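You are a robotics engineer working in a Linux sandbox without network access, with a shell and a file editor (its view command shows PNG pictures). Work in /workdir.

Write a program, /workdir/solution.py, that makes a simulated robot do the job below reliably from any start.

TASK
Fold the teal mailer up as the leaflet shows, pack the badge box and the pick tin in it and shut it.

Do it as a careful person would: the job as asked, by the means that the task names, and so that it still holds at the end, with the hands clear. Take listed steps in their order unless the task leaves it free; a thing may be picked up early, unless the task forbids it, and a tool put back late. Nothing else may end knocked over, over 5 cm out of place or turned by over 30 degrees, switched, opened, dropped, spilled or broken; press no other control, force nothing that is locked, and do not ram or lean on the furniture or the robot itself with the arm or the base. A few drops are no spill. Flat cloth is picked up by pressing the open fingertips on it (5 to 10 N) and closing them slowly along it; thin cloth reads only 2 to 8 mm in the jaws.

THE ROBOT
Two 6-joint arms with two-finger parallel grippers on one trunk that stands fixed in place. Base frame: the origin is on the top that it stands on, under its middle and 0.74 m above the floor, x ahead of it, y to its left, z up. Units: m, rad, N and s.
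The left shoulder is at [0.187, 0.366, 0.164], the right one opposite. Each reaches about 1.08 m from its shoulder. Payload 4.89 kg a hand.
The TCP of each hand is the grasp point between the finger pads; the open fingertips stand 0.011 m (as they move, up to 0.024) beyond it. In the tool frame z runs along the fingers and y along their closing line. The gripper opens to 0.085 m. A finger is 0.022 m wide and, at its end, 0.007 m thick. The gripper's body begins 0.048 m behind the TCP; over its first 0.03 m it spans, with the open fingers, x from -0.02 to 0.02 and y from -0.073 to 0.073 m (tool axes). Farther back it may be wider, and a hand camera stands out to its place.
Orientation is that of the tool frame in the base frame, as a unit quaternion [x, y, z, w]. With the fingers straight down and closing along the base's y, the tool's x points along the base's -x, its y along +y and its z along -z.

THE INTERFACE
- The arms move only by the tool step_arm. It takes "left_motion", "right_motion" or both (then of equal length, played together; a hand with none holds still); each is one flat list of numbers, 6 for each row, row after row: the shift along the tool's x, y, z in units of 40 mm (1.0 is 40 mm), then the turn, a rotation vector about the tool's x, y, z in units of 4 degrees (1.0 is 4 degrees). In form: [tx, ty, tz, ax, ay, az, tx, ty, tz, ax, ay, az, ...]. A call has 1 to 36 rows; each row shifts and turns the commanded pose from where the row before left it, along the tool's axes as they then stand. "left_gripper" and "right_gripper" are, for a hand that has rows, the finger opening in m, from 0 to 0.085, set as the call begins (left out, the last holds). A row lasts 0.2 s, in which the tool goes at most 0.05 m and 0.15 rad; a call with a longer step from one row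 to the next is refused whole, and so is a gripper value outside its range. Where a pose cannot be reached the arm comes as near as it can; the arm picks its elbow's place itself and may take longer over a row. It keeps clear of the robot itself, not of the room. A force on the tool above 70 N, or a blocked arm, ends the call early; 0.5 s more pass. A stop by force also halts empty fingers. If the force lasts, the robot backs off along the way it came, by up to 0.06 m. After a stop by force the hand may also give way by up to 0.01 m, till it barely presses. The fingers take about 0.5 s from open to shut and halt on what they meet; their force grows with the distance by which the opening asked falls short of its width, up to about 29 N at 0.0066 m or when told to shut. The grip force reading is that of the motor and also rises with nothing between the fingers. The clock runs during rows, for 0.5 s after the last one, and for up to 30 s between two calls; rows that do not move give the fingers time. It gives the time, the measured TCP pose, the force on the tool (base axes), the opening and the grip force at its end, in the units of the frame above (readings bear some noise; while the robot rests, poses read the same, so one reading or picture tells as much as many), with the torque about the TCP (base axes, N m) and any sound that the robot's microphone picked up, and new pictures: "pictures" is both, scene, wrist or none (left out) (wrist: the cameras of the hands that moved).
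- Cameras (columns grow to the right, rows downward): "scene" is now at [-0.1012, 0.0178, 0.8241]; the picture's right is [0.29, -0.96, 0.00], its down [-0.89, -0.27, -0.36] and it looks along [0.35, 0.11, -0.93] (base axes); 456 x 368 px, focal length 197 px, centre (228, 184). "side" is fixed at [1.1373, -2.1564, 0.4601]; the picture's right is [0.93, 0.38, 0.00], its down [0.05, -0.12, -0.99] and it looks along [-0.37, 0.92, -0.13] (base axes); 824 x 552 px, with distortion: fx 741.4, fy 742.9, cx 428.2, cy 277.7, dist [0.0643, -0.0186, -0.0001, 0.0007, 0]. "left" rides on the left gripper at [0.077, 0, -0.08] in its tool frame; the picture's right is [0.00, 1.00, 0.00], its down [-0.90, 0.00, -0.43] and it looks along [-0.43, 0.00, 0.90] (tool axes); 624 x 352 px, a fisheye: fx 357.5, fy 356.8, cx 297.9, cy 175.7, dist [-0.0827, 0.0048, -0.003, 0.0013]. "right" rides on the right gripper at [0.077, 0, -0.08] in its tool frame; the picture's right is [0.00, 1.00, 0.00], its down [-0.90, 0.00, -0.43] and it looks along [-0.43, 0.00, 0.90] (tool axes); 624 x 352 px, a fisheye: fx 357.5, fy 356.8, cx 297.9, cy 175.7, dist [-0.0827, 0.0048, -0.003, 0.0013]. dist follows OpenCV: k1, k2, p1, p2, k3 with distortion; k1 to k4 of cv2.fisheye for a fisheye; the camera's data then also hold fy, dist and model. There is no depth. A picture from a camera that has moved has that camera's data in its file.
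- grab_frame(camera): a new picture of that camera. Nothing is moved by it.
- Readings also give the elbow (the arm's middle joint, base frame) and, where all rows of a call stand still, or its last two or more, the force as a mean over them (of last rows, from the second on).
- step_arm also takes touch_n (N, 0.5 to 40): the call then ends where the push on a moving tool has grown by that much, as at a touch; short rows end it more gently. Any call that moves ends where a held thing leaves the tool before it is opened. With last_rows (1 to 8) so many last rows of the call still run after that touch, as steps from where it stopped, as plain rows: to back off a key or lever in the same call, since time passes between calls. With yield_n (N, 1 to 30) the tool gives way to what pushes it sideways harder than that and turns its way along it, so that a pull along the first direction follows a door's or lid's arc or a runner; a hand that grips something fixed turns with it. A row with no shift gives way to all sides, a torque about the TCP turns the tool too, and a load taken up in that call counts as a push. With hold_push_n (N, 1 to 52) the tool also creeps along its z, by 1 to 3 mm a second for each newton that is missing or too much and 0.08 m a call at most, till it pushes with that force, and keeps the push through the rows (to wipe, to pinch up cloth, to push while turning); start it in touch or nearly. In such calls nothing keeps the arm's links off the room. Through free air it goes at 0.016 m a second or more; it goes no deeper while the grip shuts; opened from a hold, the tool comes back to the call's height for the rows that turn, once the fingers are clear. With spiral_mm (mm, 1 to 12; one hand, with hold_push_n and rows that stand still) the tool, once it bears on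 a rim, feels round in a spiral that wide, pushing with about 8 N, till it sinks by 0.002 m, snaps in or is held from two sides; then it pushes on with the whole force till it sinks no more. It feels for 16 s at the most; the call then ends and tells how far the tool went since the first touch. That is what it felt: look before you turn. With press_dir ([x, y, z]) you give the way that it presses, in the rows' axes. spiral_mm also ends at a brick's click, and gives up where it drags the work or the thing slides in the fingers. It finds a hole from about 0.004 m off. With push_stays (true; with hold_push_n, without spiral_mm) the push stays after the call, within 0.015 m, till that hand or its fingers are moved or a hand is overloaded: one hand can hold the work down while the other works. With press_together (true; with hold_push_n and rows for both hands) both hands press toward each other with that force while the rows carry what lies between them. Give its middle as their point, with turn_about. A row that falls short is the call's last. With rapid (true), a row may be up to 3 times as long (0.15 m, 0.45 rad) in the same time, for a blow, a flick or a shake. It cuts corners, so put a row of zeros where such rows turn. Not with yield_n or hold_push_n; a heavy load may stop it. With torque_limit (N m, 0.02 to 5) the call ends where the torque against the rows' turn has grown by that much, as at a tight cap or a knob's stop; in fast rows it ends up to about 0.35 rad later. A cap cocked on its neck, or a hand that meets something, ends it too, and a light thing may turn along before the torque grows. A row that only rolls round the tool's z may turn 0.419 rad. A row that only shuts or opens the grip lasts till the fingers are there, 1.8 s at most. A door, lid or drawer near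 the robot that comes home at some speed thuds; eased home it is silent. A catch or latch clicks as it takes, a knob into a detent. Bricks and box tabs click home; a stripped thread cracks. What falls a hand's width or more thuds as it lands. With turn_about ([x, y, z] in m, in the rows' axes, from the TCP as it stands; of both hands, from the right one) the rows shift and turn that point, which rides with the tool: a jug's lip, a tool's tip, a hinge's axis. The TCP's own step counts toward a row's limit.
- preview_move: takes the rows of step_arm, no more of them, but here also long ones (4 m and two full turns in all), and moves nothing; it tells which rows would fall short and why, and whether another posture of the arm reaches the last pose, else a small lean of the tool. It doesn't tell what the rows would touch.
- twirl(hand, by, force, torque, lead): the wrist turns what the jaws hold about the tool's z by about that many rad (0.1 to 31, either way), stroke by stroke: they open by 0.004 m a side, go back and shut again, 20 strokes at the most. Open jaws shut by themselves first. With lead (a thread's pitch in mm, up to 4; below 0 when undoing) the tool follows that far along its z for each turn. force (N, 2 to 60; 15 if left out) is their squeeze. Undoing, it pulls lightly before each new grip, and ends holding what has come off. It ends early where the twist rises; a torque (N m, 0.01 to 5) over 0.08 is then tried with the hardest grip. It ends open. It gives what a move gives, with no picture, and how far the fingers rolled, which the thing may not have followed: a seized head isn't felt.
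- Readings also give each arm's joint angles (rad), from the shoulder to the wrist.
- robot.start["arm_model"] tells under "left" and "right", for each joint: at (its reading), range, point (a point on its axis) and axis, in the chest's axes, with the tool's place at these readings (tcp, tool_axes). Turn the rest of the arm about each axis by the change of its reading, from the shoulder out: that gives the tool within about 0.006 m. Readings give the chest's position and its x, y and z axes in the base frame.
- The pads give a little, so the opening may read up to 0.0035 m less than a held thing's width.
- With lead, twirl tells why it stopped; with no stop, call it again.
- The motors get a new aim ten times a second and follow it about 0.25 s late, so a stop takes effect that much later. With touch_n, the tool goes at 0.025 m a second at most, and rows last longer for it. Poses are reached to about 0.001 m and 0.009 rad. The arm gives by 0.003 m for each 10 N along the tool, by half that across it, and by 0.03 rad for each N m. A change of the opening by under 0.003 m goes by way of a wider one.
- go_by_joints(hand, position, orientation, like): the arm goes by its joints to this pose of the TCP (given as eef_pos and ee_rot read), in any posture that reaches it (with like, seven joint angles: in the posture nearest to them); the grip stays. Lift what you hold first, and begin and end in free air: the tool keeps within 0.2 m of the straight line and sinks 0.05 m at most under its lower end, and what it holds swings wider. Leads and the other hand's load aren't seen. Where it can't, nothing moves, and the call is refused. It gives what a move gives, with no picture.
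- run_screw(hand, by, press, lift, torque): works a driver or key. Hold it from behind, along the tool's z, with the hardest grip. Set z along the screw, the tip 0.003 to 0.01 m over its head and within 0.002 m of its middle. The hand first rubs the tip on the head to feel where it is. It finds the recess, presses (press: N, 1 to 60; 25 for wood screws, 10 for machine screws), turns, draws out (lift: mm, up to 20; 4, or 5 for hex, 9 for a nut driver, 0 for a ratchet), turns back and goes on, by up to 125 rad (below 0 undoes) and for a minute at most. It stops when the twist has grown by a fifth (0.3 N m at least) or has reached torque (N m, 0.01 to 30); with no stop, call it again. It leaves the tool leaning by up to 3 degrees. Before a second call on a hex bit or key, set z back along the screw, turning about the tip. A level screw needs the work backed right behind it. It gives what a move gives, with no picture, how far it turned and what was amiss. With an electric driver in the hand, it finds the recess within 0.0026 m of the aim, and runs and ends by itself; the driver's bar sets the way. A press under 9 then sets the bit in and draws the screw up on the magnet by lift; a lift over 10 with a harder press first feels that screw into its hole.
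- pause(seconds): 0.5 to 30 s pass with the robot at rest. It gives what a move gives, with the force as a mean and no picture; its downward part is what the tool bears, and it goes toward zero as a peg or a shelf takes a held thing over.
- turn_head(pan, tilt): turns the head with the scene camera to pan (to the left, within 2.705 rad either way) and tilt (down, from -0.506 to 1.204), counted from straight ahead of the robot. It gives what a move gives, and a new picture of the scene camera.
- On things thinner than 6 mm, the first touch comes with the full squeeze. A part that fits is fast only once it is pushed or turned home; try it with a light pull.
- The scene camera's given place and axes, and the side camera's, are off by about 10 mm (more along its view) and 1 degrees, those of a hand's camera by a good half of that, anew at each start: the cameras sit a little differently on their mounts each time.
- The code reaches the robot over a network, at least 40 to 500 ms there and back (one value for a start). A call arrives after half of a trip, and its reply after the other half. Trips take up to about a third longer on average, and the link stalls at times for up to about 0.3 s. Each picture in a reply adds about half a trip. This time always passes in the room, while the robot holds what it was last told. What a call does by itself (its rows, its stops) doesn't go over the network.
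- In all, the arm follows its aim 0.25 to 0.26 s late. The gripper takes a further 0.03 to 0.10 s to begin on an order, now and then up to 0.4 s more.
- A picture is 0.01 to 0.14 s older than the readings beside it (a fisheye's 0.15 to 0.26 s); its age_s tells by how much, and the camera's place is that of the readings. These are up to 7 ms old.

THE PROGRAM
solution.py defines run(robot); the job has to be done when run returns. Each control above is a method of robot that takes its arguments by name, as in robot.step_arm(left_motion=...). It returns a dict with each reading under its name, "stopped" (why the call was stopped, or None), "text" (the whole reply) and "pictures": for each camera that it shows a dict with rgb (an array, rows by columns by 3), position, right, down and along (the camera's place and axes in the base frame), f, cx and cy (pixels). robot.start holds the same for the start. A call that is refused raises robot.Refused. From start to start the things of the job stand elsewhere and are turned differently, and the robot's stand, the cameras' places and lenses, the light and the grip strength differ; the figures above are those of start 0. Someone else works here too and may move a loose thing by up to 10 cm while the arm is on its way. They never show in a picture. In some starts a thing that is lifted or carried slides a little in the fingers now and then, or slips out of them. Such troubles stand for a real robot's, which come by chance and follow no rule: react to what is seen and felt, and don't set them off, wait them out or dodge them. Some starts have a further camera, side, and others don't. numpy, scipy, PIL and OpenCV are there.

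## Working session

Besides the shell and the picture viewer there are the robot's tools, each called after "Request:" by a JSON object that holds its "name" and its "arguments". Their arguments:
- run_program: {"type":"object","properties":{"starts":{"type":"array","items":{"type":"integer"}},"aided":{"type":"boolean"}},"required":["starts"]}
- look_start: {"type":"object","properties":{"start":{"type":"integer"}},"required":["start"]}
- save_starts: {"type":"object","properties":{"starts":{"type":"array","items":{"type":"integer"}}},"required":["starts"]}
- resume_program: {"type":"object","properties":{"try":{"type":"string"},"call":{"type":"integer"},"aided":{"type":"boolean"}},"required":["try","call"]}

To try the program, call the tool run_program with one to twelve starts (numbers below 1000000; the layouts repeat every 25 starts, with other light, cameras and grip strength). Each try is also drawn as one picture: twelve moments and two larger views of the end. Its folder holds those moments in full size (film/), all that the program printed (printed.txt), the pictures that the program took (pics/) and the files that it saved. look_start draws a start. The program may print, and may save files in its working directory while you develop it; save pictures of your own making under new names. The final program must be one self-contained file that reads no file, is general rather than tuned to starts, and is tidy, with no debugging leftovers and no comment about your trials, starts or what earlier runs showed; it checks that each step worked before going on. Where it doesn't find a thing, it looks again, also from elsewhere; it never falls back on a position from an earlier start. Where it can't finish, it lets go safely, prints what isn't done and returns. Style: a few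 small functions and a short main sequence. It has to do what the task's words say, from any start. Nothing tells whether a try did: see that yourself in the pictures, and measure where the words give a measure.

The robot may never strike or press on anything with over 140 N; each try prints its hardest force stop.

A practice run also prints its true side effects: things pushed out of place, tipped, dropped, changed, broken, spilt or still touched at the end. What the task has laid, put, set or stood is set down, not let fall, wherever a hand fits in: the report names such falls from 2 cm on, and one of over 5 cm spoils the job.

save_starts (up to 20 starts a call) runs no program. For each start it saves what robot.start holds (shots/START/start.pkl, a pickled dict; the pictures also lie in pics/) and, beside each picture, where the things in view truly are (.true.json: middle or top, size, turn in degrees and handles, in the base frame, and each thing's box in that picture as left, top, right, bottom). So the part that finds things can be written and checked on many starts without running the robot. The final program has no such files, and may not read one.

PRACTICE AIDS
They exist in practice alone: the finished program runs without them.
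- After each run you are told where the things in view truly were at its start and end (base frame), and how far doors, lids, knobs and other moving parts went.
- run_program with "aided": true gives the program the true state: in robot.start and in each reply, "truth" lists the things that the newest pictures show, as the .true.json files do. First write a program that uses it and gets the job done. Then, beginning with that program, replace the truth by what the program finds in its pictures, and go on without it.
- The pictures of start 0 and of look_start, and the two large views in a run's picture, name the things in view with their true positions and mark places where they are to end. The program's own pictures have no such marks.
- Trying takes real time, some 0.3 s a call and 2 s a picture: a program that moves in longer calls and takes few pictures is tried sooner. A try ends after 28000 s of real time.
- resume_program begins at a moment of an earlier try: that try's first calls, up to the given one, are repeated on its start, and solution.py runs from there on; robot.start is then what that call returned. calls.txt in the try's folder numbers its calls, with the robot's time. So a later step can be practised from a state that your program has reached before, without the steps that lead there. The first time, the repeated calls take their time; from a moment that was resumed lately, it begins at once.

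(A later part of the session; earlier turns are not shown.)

View /workdir/tmp/s.png

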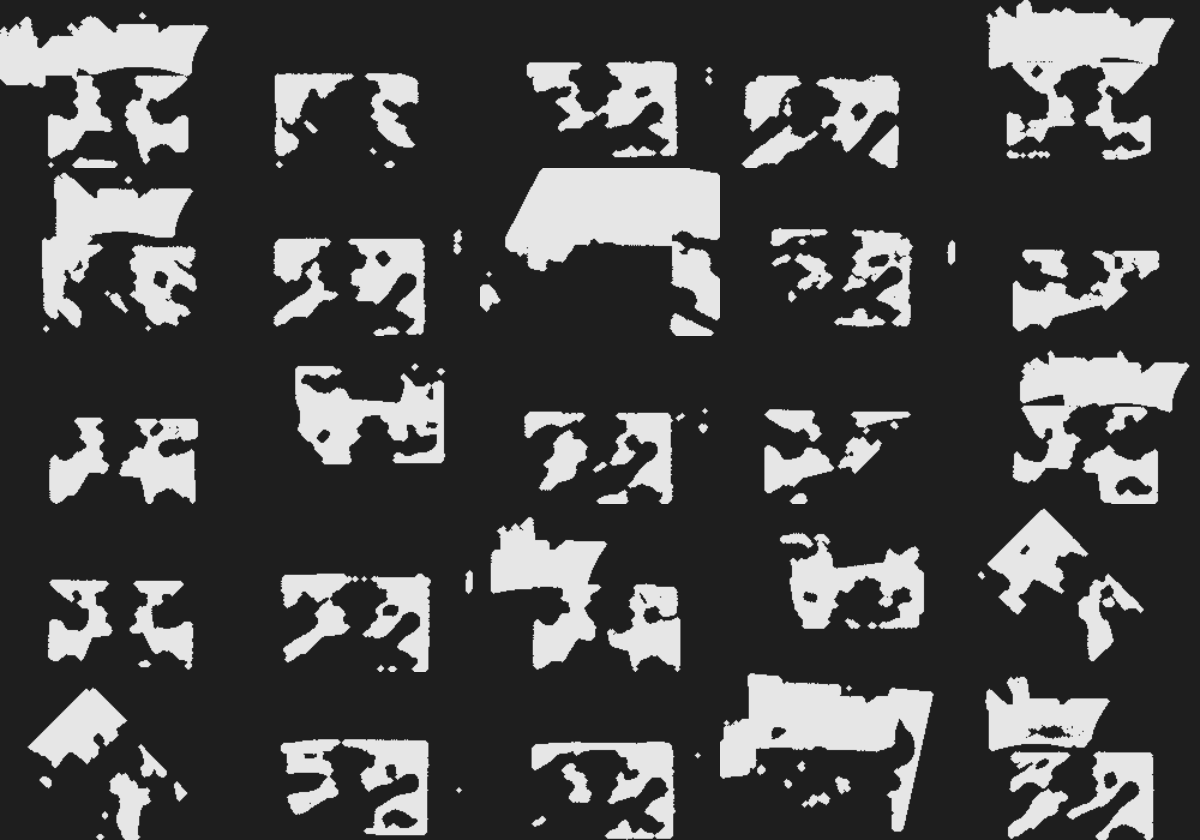

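```bash
cd /workdir; ls; wc -l *.py; cat kin.py rig.py
```

```text
dev.py
eyes.py
job.py
kin.py
lab.py
layouts.py
lib0.py
mock.py
model.py
moves.py
pics
plan.py
rect.py
rig.py
runs
sheet.py
shots
solution.py
start0
table.py
tmp
tops.py
vt.py
   95 dev.py
  166 eyes.py
   53 job.py
   53 kin.py
   31 lab.py
   22 layouts.py
  109 lib0.py
   16 mock.py
   79 model.py
  413 moves.py
  104 plan.py
   38 rect.py
  264 rig.py
   16 sheet.py
   33 solution.py
  109 table.py
   14 tops.py
   10 vt.py
 1625 total
import numpy as np
from scipy.spatial.transform import Rotation
UP = np.array([0.0, 0.0, 1.0])
def unit(v):
    v = np.asarray(v, float)
    return v / np.linalg.norm(v, axis=-1, keepdims=True)
def dot(a, b):
    return (a * b).sum(-1)
class Arm:
    def __init__(self, model, chest):
        p = np.array(model["point"]) + chest
        axis = np.array(model["axis"])
        self.base = p[0]
        self.flip = np.array([1.0, axis[0][2], 1.0])
        across = unit(axis[1]) * self.flip[1]
        flat = lambda v: np.linalg.norm(v - across * (v @ across))
        self.upper, self.fore = flat(p[3] - p[1]), flat(p[4] - p[3])
        self.offset = (p[5] - p[0]) @ across
        self.link = (p[6] - p[5]) @ unit(axis[5]) * -self.flip[1]
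        self.tool = (model["tcp"] + chest - p[5]) @ np.array(model["tool_axes"])[2]
        self.range = np.array(model["range"])[[0, 1, 3, 4, 5, 6]]
        self.widest_pan = np.abs(self.range[0]).min()
    def joints(self, p, R):
        x, z = R[..., 0] * self.flip, R[..., 2] * self.flip
        w = (p - self.base) * self.flip - self.tool * z
        with np.errstate(invalid="ignore"):
            pan = np.arctan2(w[..., 1], w[..., 0]) - np.arcsin(self.offset / np.hypot(w[..., 0], w[..., 1]))
            f = np.stack([np.cos(pan), np.sin(pan), 0 * pan], -1)
            n = np.cross(UP, f)
            u = unit(np.cross(z, n))
            a, b = dot(w - self.link * u, f), (w - self.link * u)[..., 2]
            elbow = np.arccos((a * a + b * b - self.upper ** 2 - self.fore ** 2) / (2 * self.upper * self.fore))
        lift = np.arctan2(a, b) - np.arctan2(self.fore * np.sin(elbow), self.upper + self.fore * np.cos(elbow))
        pitch = np.arctan2(-u[..., 2], dot(u, f))
        roll = np.arctan2(-dot(x, np.cross(z, u)), -dot(x, u))
        return np.stack([pan, lift, elbow, lift + elbow - pitch, np.arccos(dot(z, n)), roll], -1)
    def chain(self, q):
        c = lambda a: np.cos(a)[..., None]
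        s = lambda a: np.sin(a)[..., None]
        pan, lift, elbow, wrist, swing, roll = np.moveaxis(q, -1, 0)
        f = np.stack([np.cos(pan), np.sin(pan), 0 * pan], -1)
        n = np.cross(UP, f)
        pitch = lift + elbow - wrist
        u = f * c(pitch) - UP * s(pitch)
        z = -(f * s(pitch) + UP * c(pitch)) * s(swing) + n * c(swing)
        x = -u * c(roll) - np.cross(z, u) * s(roll)
        e = self.upper * (f * s(lift) + UP * c(lift))
        w1 = e + self.fore * (f * s(lift + elbow) + UP * c(lift + elbow))
        w2 = w1 + self.offset * n
        w3 = w2 + self.link * u
        pts = np.stack([0 * n, self.offset * n, e + self.offset * n, e, w1, w2, w3, w3 + self.tool * z], -2)
        x, z = x * self.flip, z * self.flip
        return self.base + pts * self.flip, np.stack([x, np.cross(z, x), z], -1)
HANDS = ("left", "right")
LINK_RADII = np.array([70, 65, 58, 63, 48, 51, 51, 45, 40, 20, 12, 12, 25]) / 1000
BULKY = [4, 5, 6, 7, 8, 12]
POST = np.array([[[0, 0, 0], [0, 0, 0.22]], [[0, 0, 0.22], [-0.1, 0, 0.8]],
                 [[0, 0, 0.08], [0.05, 0, 0.08]], [[-0.1, 0, 0.78], [-0.1, 0, 0.84]]], float)
POST_RADII = np.array([0.045, 0.032, 0.032, 0.11])
JOINT_PACE = np.array([3.0, 3.0, 2.5, 1.5, 1.2, 1.0])
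JOINT_SPREAD = np.array([0.4, 0.25, 0.3, 0.4, 0.2, 0.6])
GIVE = 0.0003
WAITING_PANS = np.radians([-70, -140, -25, 5])


class Stuck(Exception):
    """A step cannot be carried out as planned."""


def reach(gap):
    """How far the fingertips stand beyond the TCP at an opening."""
    return np.sqrt(0.0575 ** 2 - (gap / 2 - 0.0055) ** 2) - 0.033


def hand_capsules(p, R, gap):
    """End points of the capsules that enclose the gripper's body, knuckles, fingers and camera."""
    wide, tip = 0.043 + 0.14 * gap, gap / 2 + 0.002
    ends = [[(0, 0, -0.16), (0, 0, -0.09)], [(0, -wide, -0.068), (0, wide, -0.068)],
            [(0, -tip, 0.005), (0, -wide, -0.06)], [(0, tip, 0.005), (0, wide, -0.06)],
            [(0.03, 0, -0.12), (0.08, 0, -0.095)]]
    return p[..., None, None, :] + np.einsum("...ij,cej->...cei", R, ends)


def capsules(arm, q, gap):
    """End points of the capsules that enclose an arm, from its column to its hand camera."""
    P, R = arm.chain(q)
    hand = hand_capsules(P[..., 7, :], R, gap)
    line = np.concatenate([P[..., :1, :] * [1, 1, 0], P[..., :7, :], hand[..., 0, :1, :]], -2)
    return np.concatenate([np.stack([line[..., :-1, :], line[..., 1:, :]], -2), hand], -3)


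def clear_of(links, radii, points):
    """Least distance between a set of capsules and a cloud of points."""
    ends = np.nan_to_num(links).reshape(-1, 3)
    points = points[((points > ends.min(0) - 0.11) & (points < ends.max(0) + 0.11)).all(1)]
    if not len(points):
        return np.ones(links.shape[:-3])
    a, d = links[..., 0, :], links[..., 1, :] - links[..., 0, :]
    along, dd = d @ points.T - dot(d, a)[..., None], dot(d, d)[..., None]
    t = np.clip(along / dd, 0, 1)
    square = dot(points, points) - 2 * a @ points.T + dot(a, a)[..., None] - 2 * t * along + t * t * dd
    return (np.sqrt(np.abs(square.min(-1))) - radii).min(-1)


def apart(a, radii_a, b, radii_b):
    """Least distance between two sets of capsules."""
    p, q = a[..., :, None, 0, :], b[..., None, :, 0, :]
    d, e, r = a[..., :, None, 1, :] - p, b[..., None, :, 1, :] - q, p - q
    dd, ee, de, dr, er = dot(d, d), dot(e, e) + 1e-12, dot(d, e), dot(d, r), dot(e, r)
    s = np.clip((de * er - ee * dr) / (dd * ee - de * de + 1e-12), 0, 1)
    t = np.clip((de * s + er) / ee, 0, 1)
    s = np.clip((de * t - dr) / dd, 0, 1)
    between = np.linalg.norm(r + s[..., None] * d - t[..., None] * e, axis=-1)
    return (between - radii_a[:, None] - radii_b).min((-2, -1))


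def waiting(arm):
    """Postures in which an arm is drawn up out of the way."""
    pans = np.clip(WAITING_PANS, arm.range[0, 0] + 0.1, arm.range[0, 1] - 0.1)
    return np.array([[pan, *np.radians([-12, 75, 63, 90, 0])] for pan in dict.fromkeys(pans)])


def posed(arm, q):
    points, R = arm.chain(q)
    return points[-1], R


def idle(arm, links):
    """The first waiting pose that leaves another arm's postures enough room, and that room."""
    q = waiting(arm)
    room = apart(capsules(arm, q, 0.085)[:, None], LINK_RADII, links[None, :, 2:], LINK_RADII[2:]).min(1)
    best = np.minimum(room, 0.04).argmax()
    return room[best], posed(arm, q[best])


def freedom(arm, q, links):
    """Room left to the joint limits, the head post and the arm's own lower links, in metres."""
    limits = (np.minimum(q - arm.range[:, 0], arm.range[:, 1] - q).min(-1) - 0.04) * 0.2
    bent = (np.sin(q[..., 4]) - 0.3) * 0.2
    post = apart(links[..., 2:, :, :], LINK_RADII[2:], POST, POST_RADII)
    own = apart(links[..., 6:, :, :], LINK_RADII[6:], links[..., :3, :, :], LINK_RADII[:3])
    return np.nan_to_num(np.min([limits, bent, post, own], 0), nan=-1.0)


class Rig:
    """Both arms: keeps the commanded poses, plans free moves and sends rows."""

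    def __init__(self, robot, model):
        self.robot, self.last = robot, robot.start
        chest = np.array(robot.start["chest position"])
        self.arms = {h: Arm(model[h], chest) for h in HANDS}
        self.gap = {h: min(max(robot.start[h + "_finger_gap"], 0.0), 0.085) for h in HANDS}
        self.aim = {h: self.pose(h) for h in HANDS}
        self.things, self.laden, self.clicks = np.zeros((0, 3)), None, 0
        self.random = np.random.default_rng(0)

    def pose(self, hand):
        return np.array(self.last[hand + "_eef_pos"]), Rotation.from_quat(self.last[hand + "_ee_rot"]).as_matrix()

    def force(self, hand):
        return np.array(self.last[hand + "_force"])

    def links(self, hand):
        arm = self.arms[hand]
        return capsules(arm, arm.joints(*self.aim[hand]), self.gap[hand])

    def fence(self, points):
        """Limit the arms' pan so that their shoulders do not swing into tall things."""
        for hand, arm in self.arms.items():
            q = np.tile(arm.joints(*self.aim[hand]), (701, 1))
            q[:, 0] += np.arange(-350, 351) * 0.015
            room = clear_of(capsules(arm, q, 0)[:, 1:2], LINK_RADII[1:2], points)
            free, _ = ndimage.label((room >= min(0.002, room[350] - 0.002)) & (abs(q[:, 0]) < arm.widest_pan))
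            arm.range[0] = np.clip(q[free == free[350], 0][[0, -1]] + [-0.08, 0.08], -arm.widest_pan, arm.widest_pan)

    def rows(self, hand, way, step, turn):
        p, R = self.aim[hand]
        rows = []
        for q, Q in way:
            twist = Rotation.from_matrix(R.T @ Q).as_rotvec()
            n = max(1, int(np.ceil(max(np.linalg.norm(q - p) / step, np.linalg.norm(twist) / turn))))
            shift, spin = (q - p) / n, Rotation.from_rotvec(twist / n).as_matrix()
            for _ in range(n):
                row = np.r_[R.T @ shift / 0.04, twist / n / np.radians(4)]
                p, R = p + shift, R @ spin
                rows.append((row, (p, R)))
        return rows

    def follow(self, hand, way, gap=None, step=0.045, turn=0.14, **options):
        """Lead the TCP through poses. Returns why it was stopped, or None."""
        if gap is not None:
            self.gap[hand] = float(gap)
        rows = self.rows(hand, way, step, turn)
        for i in range(0, len(rows), 36):
            part = rows[i:i + 36]
            motion = {hand + "_motion": [float(v) for row, _ in part for v in row], hand + "_gripper": self.gap[hand]}
            self.last = self.robot.step_arm(**motion, **options)
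            self.clicks += self.last["text"].partition("heard:")[2].partition("\n")[0].count("click")
            self.aim[hand] = part[-1][1]
            missed = np.linalg.norm(self.pose(hand)[0] - GIVE * self.force(hand) - self.aim[hand][0]) > 0.02
            if "hold_push_n" in options:
                p, R = self.pose(hand)
                self.aim[hand], missed = (p - GIVE * self.force(hand), R), False
            if self.last["stopped"] or missed:
                self.aim[hand] = self.pose(hand)
                return self.last["stopped"] or "fell short"
        return None

    def wait(self, hand, rows=2, gap=None, **options):
        return self.follow(hand, [self.aim[hand]] * rows, gap, **options)

    def settle(self, hand, within=0.0008):
        """In free air, take out the difference between the commanded and the measured pose."""
        goal = self.aim[hand]
        for _ in range(2):
            p, R = self.pose(hand)
            if np.linalg.norm(p - goal[0]) < within and np.abs(R - goal[1]).max() < 0.012:
                return
            self.aim[hand] = p, R
            self.follow(hand, [goal])

    def room(self, hand, q, gap, others):
        """Room around the arm, in metres, for each posture in q."""
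        arm = self.arms[hand]
        links = capsules(arm, q, gap)
        room = np.minimum(freedom(arm, q, links), apart(links[:, 2:], LINK_RADII[2:], others, LINK_RADII))
        room = np.minimum(room, (links[:, 4:, :, 2].min(-1) - LINK_RADII[4:]).min(-1))
        room = np.minimum(room, clear_of(links[:, 2:], LINK_RADII[2:] + 0.005, self.things))
        if hand == self.laden:
            tips = links[:, 10:12, 0]
            room = np.minimum(room, clear_of((0.6 * tips + 0.4 * tips[:, ::-1])[:, None], 0.045, self.things))
        return np.nan_to_num(room, nan=-1.0)

    def route(self, hand, poses, gap, others):
        """Postures of a clear way between two poses, found by growing a tree of ways from each; or None."""
        arm = self.arms[hand]
        ends = np.array([arm.joints(*pose) for pose in poses])
        tight = self.room(hand, ends, gap, others)
        if not np.isfinite(ends).all() or tight[1] < -0.012:
            return None
        length = lambda a, b: np.linalg.norm((b - a) * JOINT_PACE, axis=-1)
        line = lambda a, b: np.linspace(a, b, int(length(a, b) / 0.07) + 2)[1:]

        def clear(a, b):
            q = line(a, b)
            need = np.minimum(0.02, (tight + 0.02 * length(q[:, None], ends)).min(1) - 0.003)
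            return all((self.room(hand, q[i::6], gap, others) >= need[i::6]).all() for i in range(min(6, len(q))))

        trees, lifts = [[[q]] for q in ends], (0, 0.05, 0.11, 0.2)
        for i in range(500):
            side, (p, R) = i % 2, poses[i % 2]
            if i < 2 * len(lifts):
                way, q = trees[side][0], arm.joints(p + UP * lifts[i // 2], R)
            else:
                way = trees[side][self.random.integers(len(trees[side]))]
                pull = (ends[1 - side] - way[-1]) * self.random.uniform(0, 0.5)
                q = way[-1] + self.random.uniform(0.1, 1) * (pull + self.random.normal(0, 1, 6) * JOINT_SPREAD)
            if not np.isfinite(q).all() or not clear(way[-1], q):
                continue
            trees[side].append(way + [q])
            rest = min(trees[1 - side], key=lambda other: length(other[-1], q))
            if clear(q, rest[-1]):
                corners, out = (way + [q] + rest[::-1])[::1 - 2 * side], []
                while len(corners) > 1:
                    skip = next((k for k in range(len(corners) - 1, 1, -1) if clear(corners[0], corners[k])), 1)
                    out.append(line(corners[0], corners[skip]))
                    corners = corners[skip:]
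                return np.vstack(out)
        return None

    def sequence(self, stops, at, seen):
        """Moves of one arm at a time that bring both to their last stop, by way of the others if need be."""
        if all(at[hand] == len(stops[hand]) - 1 for hand in HANDS):
            return []
        for back, (hand, other) in itertools.product(range(1, 5), (HANDS, HANDS[::-1])):
            then = at | {hand: len(stops[hand]) - back}
            if then[hand] <= at[hand] or then in seen:
                continue
            (start, gap), (goal, new_gap) = stops[hand][at[hand]], stops[hand][then[hand]]
            pose, other_gap = stops[other][at[other]]
            others = capsules(self.arms[other], self.arms[other].joints(*pose), other_gap)
            q = self.route(hand, (start, goal), max(gap, new_gap), others)
            if q is not None:
                seen.append(then)
                rest = self.sequence(stops, then, seen)
                if rest is not None:
                    return [(hand, q, goal, new_gap)] + rest
        return None

    def travel(self, hand, postures, goal, gap):
        P, R = self.arms[hand].chain(postures)
        way, (p, Q) = [], self.aim[hand]
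        for i in range(len(P) - 1):
            if np.linalg.norm(P[i + 1, -1] - p) > 0.045 or np.trace(Q.T @ R[i + 1]) < 1 + 2 * np.cos(0.14):
                p, Q = P[i, -1], R[i]
                way.append((p, Q))
        return self.follow(hand, way + [goal], gap)

    def arrange(self, goals):
        """Bring the hands through free air to their goals, each a pose and an opening; one with none waits aside."""
        for hand, other in (HANDS, HANDS[::-1]):
            if hand not in goals:
                arm, (pose, gap) = self.arms[other], goals[other]
                goals = goals | {hand: (idle(self.arms[hand], capsules(arm, arm.joints(*pose)[None], gap))[1], self.gap[hand])}
        for _ in range(3):
            stops = {}
            for hand, arm in self.arms.items():
                now, goal = (self.aim[hand], self.gap[hand]), goals[hand]
                there = np.allclose(np.vstack(now[0]), np.vstack(goal[0])) and now[1] == goal[1]
                aside = [(posed(arm, q), now[1]) for q in waiting(arm)[::-1] if q[0] > -2]
                stops[hand] = [now] if there else [now, *aside, goal]
            moves = self.sequence(stops, dict.fromkeys(HANDS, 0), [])
            if moves is not None and not any(self.travel(*move) for move in moves):
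                return
            if self.last["stopped"] and self.laden:
                break
        raise Stuck("the arms did not get to their places")
```

```bash
cd /workdir; cat model.py moves.py
```

```text
def mirrored(half):
    return half + [(-x, y) for x, y in reversed(half)]


def arc(x, y, radius, first, last):
    return [(x + radius * np.cos(a), y + radius * np.sin(a)) for a in np.radians(np.linspace(first, last, 5))]


def blank():
    """The flat mailer in mm. For each panel: its parent, a point of its crease, its direction, its outline."""
    panels = {
        "base": (None, None, None, mirrored([(83, -52.5), (83, 52.5)])),
        "front": ("base", (0, -52.5), (0, -1), mirrored(arc(0, -111, 11, 90, 0) + [(80.5, -111), (80.5, -52.5)])),
        "back": ("base", (0, 52.5), (0, 1), mirrored([(80.5, 52.5), (80.5, 111.5)])),
        "lid": ("back", (0, 111.5), (0, 1), mirrored([(72.5, 111.5), (72.5, 213.5)])),
        "tuck": ("lid", (0, 213.5), (0, 1), mirrored([(67.5, 213.5)] + arc(47.5, 246, 20, 0, 90))),
    }
    ear = [(79.5, 55.5), (124, 55.5), (128, 59.5), (128, 92.5), (103, 107), (79.5, 108.5)]
    tab = [(206.5, 17.5), (209.5, 19), (209.5, 36), (206.5, 37.5), (206.5, 46.5)]
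    sides = {
        "front ear": ("front", 79.5, [(x, -y) for x, y in ear]),
        "back ear": ("back", 79.5, ear),
        "wing": ("lid", 72.4, [(72.4, 114), (84.4, 116.5), (99.4, 126.5), (112.4, 141.5), (122, 157.5),
                               (122, 189.5), (72.4, 205.5)]),
        "outer": ("base", 83, [(83, -53.5), (142.5, -53.5), (142.5, 53.5), (83, 53.5)]),
        "top": ("outer", 142.5, [(142.5, -53.5), (149, -53.5), (149, 53.5), (142.5, 53.5)]),
        "inner": ("top", 149, [(149, -50)] + [(x, -y) for x, y in tab[::-1]] + tab + [(149, 50)]),
    }
    for side, mark in ((1, "+"), (-1, "-")):
        for name, (parent, x, outline) in sides.items():
            parent += mark if parent in sides else ""
            panels[name + mark] = (parent, (side * x, 0), (side, 0), [(side * a, b) for a, b in outline])
    return panels


PANELS = blank()
CREASES = [name for name in PANELS if name != "base"]


def turned(axis, degrees):
    return cv2.Rodrigues(np.multiply(axis, np.radians(degrees)))[0]


def placed(angles):
    """For each panel, the rotation and shift that take its flat mid-plane to its folded place (mm)."""
    out = {"base": (np.eye(3), 1.5 * UP)}
    for name in CREASES:
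        parent, point, (dx, dy), _ = PANELS[name]
        R, t = out[parent]
        fold, point = turned((dy, -dx, 0), angles.get(name, 0.0)), np.array([*point, 0.0])
        out[name] = R @ fold, t + R @ (point - fold @ point)
    return out


class Frame:
    """Where something lies on the table; its own points are in mm."""

    def __init__(self, x, y, yaw):
        self.origin, self.yaw = np.array([x, y, 0.0]), yaw
        self.R = turned(UP, yaw)

    def point(self, p):
        return self.origin + np.asarray(p, float) @ self.R.T / 1000

    def local(self, p):
        return (p - self.origin) @ self.R * 1000


def surface(angles, names=PANELS):
    """Points spread over panels of the folded mailer (mm)."""
    points, places = [], placed(angles)
    for name in names:
        R, t = places[name]
        outline = np.array(PANELS[name][3], np.float32)
        low, high = outline.min(0), outline.max(0)
        grid = itertools.product(*(np.linspace(a, b, int((b - a) / 22) + 2) for a, b in zip(low, high)))
        flat = [p for p in grid if cv2.pointPolygonTest(outline, p, True) > -4]
        points.append(np.array(flat) @ R[:, :2].T + t)
    return np.vstack(points)
X, Y = np.eye(3)[:2]
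WALL = ("outer", "top", "inner")
GRIP_HEIGHT = 9


class Stroke:
    """Poses of the fingertips' middle in the mailer's frame (mm), their opening, and how to go there."""

    def __init__(self, poses, gap=0, **how):
        self.poses, self.gap, self.how = [(np.asarray(p, float), R) for p, R in poses], gap / 1000, how

    def tcp(self):
        p, R = (np.array(v) for v in zip(*self.poses))
        return p / 1000 - R[:, :, 2] * reach(self.gap), R


def attitude(camera, lean=(0, 0, 0)):
    """Tool axes: fingers down with the camera toward a direction, then the wrist leaned by a vector of degrees."""
    return turned(np.cross(UP, lean), 1) @ np.column_stack([camera, np.cross(camera, UP), -UP])


def heading(u, degrees, v=UP):
    return u * np.cos(np.radians(degrees)) + v * np.sin(np.radians(degrees))


def on(panel, angles, flat):
    """Where a point of the flat blank comes to lie."""
    R, t = placed(angles)[panel]
    return R @ flat + t


def mark(side):
    return "+" if side > 0 else "-"


class Finger:
    """The shut fingers at work on a flap: out points to its free edge, tilt leans them along its crease."""

    def __init__(self, out, camera, tilt=0):
        self.out, self.upright = out, attitude(camera, np.cross(UP, out) * tilt)
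        self.half = np.abs(out @ self.upright[:, :2]) @ [11, 6.5]
        self.rise = np.abs(self.upright[2, :2]) @ [11, 6.5]

    def at(self, point, lean=0.0, gap=0.0):
        """The pose that has the leading edge of the fingertips at a point, but not below the table."""
        turn = turned(np.cross(UP, self.out), lean)
        point = np.maximum(point, [-999, -999, 2 * self.half * np.sin(np.radians(lean)) + 0.2])
        return point + turn @ ((self.half + gap / 2) * self.out + self.rise * UP), turn @ self.upright

    def behind(self, edge, slope, lean, depth=17):
        """The pose that bears on a flap from behind, given its free edge and its slope."""
        return self.at(edge - depth * heading(self.out, max(slope, 90 - lean)), lean)

    def meet(self, edge):
        """Feel for the cut edge of a flat flap and press on it."""
        start = edge + 6 * self.out
        return [Stroke([self.at(start + z * UP) for z in (70, 12, 3)], step=0.03, settle=True),
                Stroke([self.at(start), self.at(edge + 3 * self.out)], step=0.003, settle=True),
                Stroke([self.at(edge - 5 * self.out)], step=0.0007, touch_n=3, feel=True),
                self.pressing([self.at(edge)] * 5)]

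    def pressing(self, poses):
        return Stroke(poses, hold_push_n=16, press_dir=-self.out, relative=True)

    def pry(self, edge, rise):
        """Lift a flat flap by its cut edge until it stays off the table."""
        out = self.out
        return self.meet(edge(0)) + [
            self.pressing([self.at(edge(a) + heading(out, a + 90)) for a in range(0, rise + 1, 3)]),
            Stroke([self.at(edge(rise) + 12 * heading(out, rise)), self.at(edge(0) + 12 * out + 35 * UP)], step=0.02)]

    def scoop(self, edge, lean):
        """Come down beside a lifted edge."""
        return Stroke([self.at(edge * [1, 1, 0] + d * self.out + z * UP, lean) for d, z in ((16, 40), (8, 3))],
                      step=0.02, settle=True)


def ramp(value, *corners):
    return float(np.interp(value, corners[::2], corners[1::2]))


def flatten(finger, pose):
    """Bear on a wall that is folded over, so that its crease takes a set."""
    return Stroke([pose] * 6, hold_push_n=12, press_dir=unit(-0.6 * finger.out - UP), push_stays=True, dwell=8)


def flap_strokes(panel, x, camera, tilt, flat):
    """Pry up the front wall or the tuck, get behind it and fold it over."""
    out, tip, peak = (-Y, -111, 140) if panel == "front" else (Y, 266, 100)
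    finger = Finger(out, camera, tilt)
    edge = lambda a: on(panel, {panel: a}, [x, tip, -1.5])
    lean = lambda a: ramp(a, 25, 1, 85, 22, 130, 22, 160, 5) if panel == "front" else 1
    behind = lambda a: finger.behind(edge(a), a, lean(a), ramp(a, 80, 17, 120, 8))
    return finger.pry(edge, 45) * flat + [
        finger.scoop(edge(0), 1),
        Stroke([behind(a) for a in np.arange(12, 71, 8)], touch_n=18),
        Stroke([behind(a) for a in np.linspace(80, peak, 7)]),
        *[flatten(finger, behind(peak))] * (panel == "front"),
        Stroke([behind(a) for a in np.linspace(peak - 15, peak / 2, 5)]
               + [finger.at(edge(peak / 2) + 15 * out + 30 * UP, lean(peak / 2))], step=0.02, settle=True)]


def back_strokes(facing, tilt, flat):
    """Pinch the raised tuck, by it lift the lid and the back wall like a page, then fold them over from behind."""
    finger = Finger(Y, facing * X, tilt)
    beside = lambda y, z: ((0, y, z + finger.rise), finger.upright)

    def grip(back, along=0):
        root = on("lid", {"back": back, "lid": ramp(back, 0, 0, 8, 10)}, [0, 213.5, 0])
        return root + UP * (3 + finger.rise + along), finger.upright

    def behind(back, y=248, away=0):
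        panel = "tuck" if y > 213.5 else "lid" if y > 111.5 else "back"
        return finger.at(on(panel, {"back": back, "lid": 6, "tuck": 12}, [0, y, -1.5]) + away)

    over = [behind(a) for a in range(30, 121, 10)] + [behind(124, 210), behind(130, 160), behind(136, 106)]
    return [Stroke([beside(232, z) for z in (85, 20, 8)], 56, step=0.03, settle=True),
            Stroke([beside(232, 8), beside(221, 4.5)], 38, touch_n=20),
            Stroke([beside(221, 4.5), beside(213.5, 4.5)], 20, touch_n=20),
            Stroke([grip(0)] * 3, 0),
            Stroke([grip(a) for a in (*range(0, 101, 5), 100, 100, 100, 85, 70, 55)], 0),
            Stroke([grip(55), grip(55), grip(55, 75)], 40, step=0.03)] * flat + [
            Stroke([behind(30, away=110 * UP + 20 * Y), behind(30, away=20 * Y)] + over, step=0.03),
            flatten(finger, over[-1]),
            Stroke(over[:2:-1] + [behind(60, away=50 * UP)], step=0.03, settle=True)]


def sweep_strokes(root, side, inward, first, peak, camera, outward, forward, dwell=0):
    """Sweep an ear or a wing round its upright crease with the shut fingers."""
    def pose(a, height=0):
        lean = side * X * ramp(a, 45, outward, 110, outward / 3) + inward * ramp(a, 20, 0, 90, forward * 0.8, 170, forward)
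        R, push = attitude(camera, lean), heading(side * X, a + 90, inward)
        half = 11 * abs(push @ R[:, 0]) + 7.5 * abs(push @ R[:, 1]) + 1.5
        return root + 37 * heading(side * X, a, inward) - half * push - height * R[:, 2], R

    return [Stroke([pose(first - 38, 70), pose(first - 38)], touch_n=15),
            Stroke([pose(a) for a in np.linspace(first - 38, peak, 19)] + [pose(peak)] * 2, step=0.012, dwell=dwell),
            Stroke([pose(a) for a in np.linspace(peak, 75, 5)] + [pose(75, 70)], step=0.02)]


def square_strokes(side, facing, angles):
    """Nudge the back wall, by the top of the tuck, and the front wall upright."""
    R, F = attitude(facing * side * X), attitude(facing * side * X, -20 * Y)
    top = lambda back, z=0: (on("tuck", angles | {"back": back}, [side * 45, 246, 0]) + 8 * Y + z * UP, R)
    front = lambda y, z: ((side * 60, y, z), F)
    return [Stroke([top(58, 65), top(58), top(75), top(95), top(95), top(75), top(75, 55)], step=0.02),
            Stroke([((side * 60, -90, 250), F), front(-95, 90), front(-92, 45), front(-74, 45)], step=0.03),
            Stroke([front(-62, 45)], step=0.003),
            Stroke([front(-85, 45), front(-90, 95)], step=0.02)]


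def wall_strokes(side, facing, flat):
    """Pry up a side wall, raise it, and crease its top over with the shut fingers."""
    out, creases = side * X, [name + mark(side) for name in WALL]
    finger = Finger(out, facing * out, -8 * side)
    spot = lambda x, *a: on(creases[2 * (x > 149)], dict(zip(creases, a)), [side * x, 0, -1.5])
    behind = lambda lean, *a: finger.behind(spot(206.5, *a), sum(a), lean)
    toe = lambda x, z, lean=0: finger.at(x * out + z * UP, lean)
    return finger.pry(lambda a: spot(206.5, 0, min(15, a / 2), max(a - 15, a / 2)), 57) * flat + [
        finger.scoop(spot(206.5), 1),
        Stroke([behind(1, 0, 0, 17), behind(1, 1, 5, 26), behind(10, 5, 8, 32), behind(25, 10, 8, 32)], touch_n=18),
        Stroke([finger.at(spot(147, a), ramp(a, 40, 36, 88, 22)) for a in np.linspace(20, 88, 12)], step=0.015),
        Stroke([toe(76, 77, 20), toe(66, 79, 12), toe(64, 75, 4), toe(66, 68)], touch_n=25),
        Stroke([toe(65, 61), toe(62, 54)], step=0.002),
        Stroke([toe(59, 53)], step=0.001, dwell=4),
        Stroke([toe(60, 66), toe(95, 130, 10)], step=0.02)]


def lock_strokes(side, facing):
    """Catch the creased side wall between the fingers, squeeze its tabs over their slots and press them home."""
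    out = side * X

    def fork(x, z, gap, lean=0, y=36, tilt=47):
        """The pose that has the outer fingertip at x, z."""
        finger = Finger(out, facing * Y, -side * tilt)
        return finger.at(x * out + y * Y + z * UP - (gap + 6.5) * heading(out, -lean), lean, gap)

    wide = lambda x, z, gap=85: fork(x, z, gap, 34, 10, 20)
    return [Stroke([wide(165, 120), wide(150, 28)], 85, step=0.03),
            Stroke([wide(125, 30), wide(102, 42), wide(85, 46)], 85, step=0.01),
            *[Stroke([wide(85, 46, gap)] * 2, gap) for gap in (66, 48)],
            Stroke([fork(85, 46, 48, 15, 20, 30), fork(85, 42, 48), fork(85, 34, 48)], 48, touch_n=20),
            *[Stroke([fork(85, z, gap)] * 2, gap) for z, gap in ((29, 37), (26, 27), (24, 19), (24, 12))],
            Stroke([fork(85, 24, 10)] * 2, 7),
            Stroke([fork(85, 24, 10)] * 14, 7, hold_push_n=35, press_dir=-UP, relative=True),
            Stroke([fork(85, z, 10) for z in (22, 22, 85)], 26, step=0.02)]


def bend_strokes(angles, x, facing, peak):
    """Pinch the tuck on the upright lid and turn it forward about its crease."""
    root = on("lid", angles | {"lid": 0}, [x, 213.5, 0])
    pose = lambda a, d=22: (root + d * heading(UP, a, -Y), attitude(facing * X, -a * Y))
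    return [Stroke([pose(0, 85), pose(0)], 70, step=0.03),
            Stroke([pose(0)] * 3, 0),
            Stroke([pose(a) for a in np.linspace(0, peak, 16)], 0, dwell=5),
            Stroke([pose(a) for a in np.linspace(peak, 55, 7)], 0),
            Stroke([pose(55), pose(55), pose(55, 75)], 40, step=0.03)]


def shut_strokes(angles, facing):
    """Straddle the tuck and the lid, lead the tuck in behind the front wall and press the lid down."""
    outside = lambda lid, tuck, y: on("tuck" if y > 213.5 else "lid", angles | {"lid": lid, "tuck": tuck}, [0, y, -1.5])

    def pose(tip, gap, lean=0):
        """The pose that has the front fingertip at a point, or for a gap below zero the back one."""
        return tip + gap / 2 * heading(Y, lean), attitude(facing * X, -lean * Y)

    def fork(lid, lean, gap=34, tuck=112):
        rise = np.radians(180 - angles["back"] - lid + lean)
        depth = gap / (1 / np.tan(rise) + 1 / np.tan(np.radians(tuck) - rise))
        return pose(outside(lid, 0, 215.7 - depth / np.sin(rise)), -gap, lean)

    lid, tuck = angles["lid"], angles["tuck"]
    above = lambda z: pose(outside(lid, tuck, 245) + z * UP, 50)
    down = [pose(outside(*a, 245), 50) for a in np.linspace((lid, tuck), (8, 105), 6)]
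    back = lambda lid, gap, lean=0: pose(outside(lid, 0, 185), -gap, lean)
    last = 160 - angles["back"]
    return [Stroke([above(55), above(12)] + down, 50, step=0.008),
            Stroke([fork(a, ramp(a, 36, 0, last, 32)) for a in np.linspace(9, last, 14)], 34, step=0.008, touch_n=15),
            Stroke([back(last, 34, a) for a in (25, 12, 0)], 34),
            Stroke([back(last + 4, 64), back(last + 8, 64)], 64),
            Stroke([back(last + 30, 64)], 64, touch_n=12, feel=None, dwell=10),
            Stroke([back(last + 10, 64), (back(last, 64)[0] + 50 * UP, back(last, 64)[1])], 64, step=0.015)]


def key_poses(plan):
    """Enough TCP poses of some strokes to tell whether an arm can make them, and their widest opening."""
    p, R = (np.concatenate(v) for v in zip(*(stroke.tcp() for stroke in plan)))
    keep = [0]
        if np.linalg.norm(p[i] - p[keep[-1]]) + 0.15 * np.abs(R[i] - R[keep[-1]]).max() > 0.025 or i == len(p) - 1:
            keep.append(i)
    return p[keep], R[keep], max(stroke.gap for stroke in plan)


class Move:
    """One piece of work: ways for one hand to do it, and spots where the other may hold the mailer down."""

    def __init__(self, plans, spots=(), angles=None, later=(), margin=0.004):
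        raised = lambda shapes: np.array([p for shape in shapes for p in surface(shape) if p[2] > 8]).reshape(-1, 3)
        self.plans, self.holds = plans, None
        self.keys = [key_poses(plan) for plan in plans]
        self.standing, self.swept = raised([angles or {}]), raised([(angles or {}) | a for a in ({}, *later)])
        if spots:
            leans = [0 * X] + [heading(X, a, Y) * by for by in (17, 33) for a in range(0, 360, 45)]
            if spots[0][2] > 3:
                leans = [X * np.sign(spots[0][0]) * a + Y * b for a in (0, 12) for b in (0, -17, -33, 17)]
            axes = [attitude(heading(X, a, Y), lean) for lean in leans for a in range(0, 360, 45)]
            holds = Stroke([(spot + UP * (abs(R[2, :2]) @ [11, 6.5]), R) for R in axes for spot in spots])
            card = self.swept[self.swept[:, 2] > spots[0][2] + 5]
            room = clear_of(hand_capsules(*holds.tcp(), 0), LINK_RADII[8:], card / 1000)
            self.holds = Stroke([pose for pose, r in zip(holds.poses, room) if r > min(margin, room.max() - 0.002)])

    def cast(self, arms, frame, clutter, hands=HANDS, enough=0.02):
        """The roomiest choice for a place of the mailer: room, working hand, its strokes, the other hand's pose."""
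        def postures(arm, q, gap, card):
            links = capsules(arm, q, gap)
            room = np.minimum(freedom(arm, q, links), clear_of(links[:, 2:], LINK_RADII[2:], clutter))
            room = np.minimum(room, clear_of(links[:, 3:8], LINK_RADII[3:8], frame.point(card[card[:, 2] > 70])))
            return links, np.minimum(room, (links[:, BULKY, :, 2].min(-1) - LINK_RADII[BULKY]).min(-1))

        joints = lambda arm, p, R: arm.joints(frame.point(p * 1000), frame.R @ R)
        within = lambda arm, q: ((q > arm.range[:, 0] + 0.04) & (q < arm.range[:, 1] - 0.04)).all(-1)
        best, holders = (0.0, None, None, None), {}
        for (plan, (p, R, gap)), hand in itertools.product(zip(self.plans, self.keys), hands):
            q, other = joints(arms[hand], p, R), arms[HANDS[hand == "left"]]
            if best[0] >= enough or not within(arms[hand], q).all() or np.abs(np.diff(q, axis=0)).max() > np.pi:
                continue
            links, room = postures(arms[hand], q, gap, self.standing)
            if room.min() <= best[0]:
                continue
            if self.holds is None:
                free, pose = idle(other, links)
                best = max(best, (min(free, room.min()), hand, plan, pose), key=lambda choice: choice[0])
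                continue
            if hand not in holders:
                q = joints(other, *self.holds.tcp())
                fit = np.flatnonzero(within(other, q))
                holders[hand] = (fit, *postures(other, q[fit], 0, self.swept)) if len(fit) else (fit,) * 3
            fit, others, free = holders[hand]
            free = np.minimum(free, room.min())
            for pose in np.concatenate([links[i::4] for i in range(4)]):
                fit, others, free = (v[free > best[0]] for v in (fit, others, free))
                if len(fit):
                    free = np.minimum(free, apart(others[:, 2:], LINK_RADII[2:], pose[2:], LINK_RADII[2:]))
            if free.max(initial=0) > best[0]:
                best = (free.max(), hand, plan, self.holds.poses[fit[free.argmax()]])
        return best


def tuck_move(angles):
    styles = itertools.product((Y, -Y), (0, 15, -15))
    return Move([flap_strokes("tuck", 0, *style, angles["tuck"] < 10) for style in styles], [(0, 125, 3), (0, 150, 3)], angles, [{"tuck": 100}])


def back_move(angles):
    styles = itertools.product((1, -1), (0, 15, -15))
    later = [{"back": a, "lid": 6} for a in range(60, 152, 7)]
    return Move([back_strokes(*style, angles["back"] < 28) for style in styles], [(137, -20, 3), (-137, -20, 3)], angles, later, 0.013)


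def front_move(angles, side):
    styles = itertools.product((Y, -Y), (0, -15 * side))
    later = [{"front": a} for a in range(73, 150, 18)]
    return Move([flap_strokes("front", side * 66, *style, angles["front"] < 10) for style in styles], [(side * 105, 25, 3), (side * 120, 20, 3)], angles, later)


def locked(angles, side):
    """Whether a side wall is locked; its creases are then taken as exactly square."""
    return angles["top" + mark(side)] == 90


def on_wall(side, x=80):
    return [(side * x, y, 62) for y in (-5, -15)]


def ear_move(angles, wall, side):
    lean, cameras = ((42, 36), (-30, 0, 45)) if wall == "back" else ((10, 8), (-45, 0, 45, 90))
    inward, first = -np.array([*PANELS[wall][2], 0.0]), angles.get(f"{wall} ear{mark(side)}", 0)
    root = on(wall, angles, side * 79.5 * X - inward * 72)
    plans = [sweep_strokes(root, side, inward, first, 165, heading(side * X, a, -Y), *lean) for a in cameras]
    return Move(plans, [(-side * x, y, 3) for x in (25, 50) for y in (-15, 5)], angles)


def wall_move(angles, side):
    outer, top, inner = (angles[name + mark(side)] for name in WALL)
    second, creased, flat = locked(angles, -side), outer > 60 and top + inner > 70, outer + top + inner < 14
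    plans = [(square_strokes(side, facing, angles) * (not second) + wall_strokes(side, facing, flat)) * (not creased)
             + lock_strokes(side, 1) for facing in (1, -1)]
    spots = on_wall(-side) if second else [(-side * x, y, 3) for x in (25, 45) for y in (-10, 5)]
    return Move(plans, spots, angles, [{"back": 97, "front": 97}])


def wing_move(angles, side):
    root, first = on("lid", angles, [side * 72.4, 170, 0]), angles.get("wing" + mark(side), 0)
    plans = [sweep_strokes(root, side, -Y, first, 176, heading(side * X, a, -Y), 12, 30, 8) for a in (-30, 0, 45)]
    return Move(plans, on_wall(-side), angles)


def bend_move(angles, side):
    plans = [bend_strokes(angles, -side * 20, -side, peak) for peak in (100, 85, 70)]
    return Move(plans, on_wall(side), angles)


def shut_move(angles, side):
    return Move([shut_strokes(angles, -side)], on_wall(side, 86), angles, [{"lid": a, "tuck": 105} for a in range(10, 91, 10)])


def pick_move(width, tilt):
    """Grip an item by its long faces, the wrist leaning toward the camera by tilt. The frame is the item's."""
    def strokes(camera):
        grip = lambda z: (z * UP, attitude(camera, tilt * camera))
        return [Stroke([grip(105)], 80),
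                Stroke([grip(35)], 80, step=0.03, settle=True),
                Stroke([grip(GRIP_HEIGHT)], 80, touch_n=10),
                Stroke([grip(GRIP_HEIGHT)] * 2, width + 12),
                Stroke([grip(GRIP_HEIGHT)] * 2, width - 8),
                Stroke([grip(20), grip(90)], width - 8, step=0.02, carry=True)]

    return Move([strokes(X), strokes(-X)])


def place_move(angles, width, tilt, floor):
    """Lower the item in the hand onto what lies at the height of floor: in the box, or at a frame's origin."""
    def strokes(camera):
        pose = lambda z: (-7 * Y * (floor > 0) + z * UP, attitude(camera, tilt * camera))
        down = max(floor + GRIP_HEIGHT, 19 * (floor > 0))
        return [Stroke([pose(130), pose(80)], width - 8, step=0.03, settle=True, carry=True),
                Stroke([pose(down + 15), pose(down - 1)], width - 8, touch_n=5, feel=None),
                Stroke([pose(down)] * 2, width + 5),
                Stroke([pose(down + 17), pose(130)], width + 5, step=0.02)]

    return Move([strokes(X), strokes(-X)], (), angles)


def carried(frame, path, pose):
    """A pose that rides with the mailer along a path, in the frame that the mailer has now."""
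    return [(frame.local(place.point(pose[0])), frame.R.T @ place.R @ pose[1]) for place in path]


def slide_move(frame, path):
    """Pinch the flat blank between two of its slots and slide it along a path."""
    plans = []
    for side, lean, facing in itertools.product((1, -1), repeat=3):
        R = attitude(facing * X, 30 * lean * X)
        grip = lambda z: (np.array([side * 76.8 + 0.9 * lean, 0, z]) - 11 * lean * facing * R[:, 0], R)
        way = carried(frame, path, grip(1))
        plans.append([Stroke([grip(60), grip(14), grip(6)], 48, step=0.03, settle=True),
                      Stroke([grip(1)], 48, step=0.003),
                      Stroke([grip(1)] * 3, 28),
                      Stroke(way, 28, step=0.02, turn=0.09, carry=True),
                      Stroke(way[-1:] * 2 + carried(frame, path[-1:], grip(60)), 42, step=0.03)])
    return Move(plans)


def shift_move(frame, path, angles):
    """Pinch a finished side wall, or else the front wall, and slide the box along a path."""
    spots = [(np.array([side * 79.7, -15, 42]), Y) for side in (1, -1) if locked(angles, side)]
    spots = spots or [(on("front", angles, [side * 28, -95, 0]), X) for side in (1, -1)]
    plans = []
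    for (spot, along), facing in itertools.product(spots, (1, -1)):
        grip = lambda z: (spot + z * UP, attitude(facing * along))
        way = carried(frame, path, grip(0))
        plans.append([Stroke([grip(70), grip(0)], 36, step=0.03),
                      Stroke([grip(0)] * 3, 0),
                      Stroke(way, 0, step=0.02, turn=0.09, carry=True),
                      Stroke(way[-1:] * 2 + carried(frame, path[-1:], grip(70)), 30, step=0.03)])
    return Move(plans)


def between(a, b, turn):
    """Places on the way from one place of the mailer to another, turning by so many degrees."""
    return [Frame(*(a.origin + t * (b.origin - a.origin))[:2], a.yaw + t * turn) for t in np.linspace(0, 1, 17)]
```

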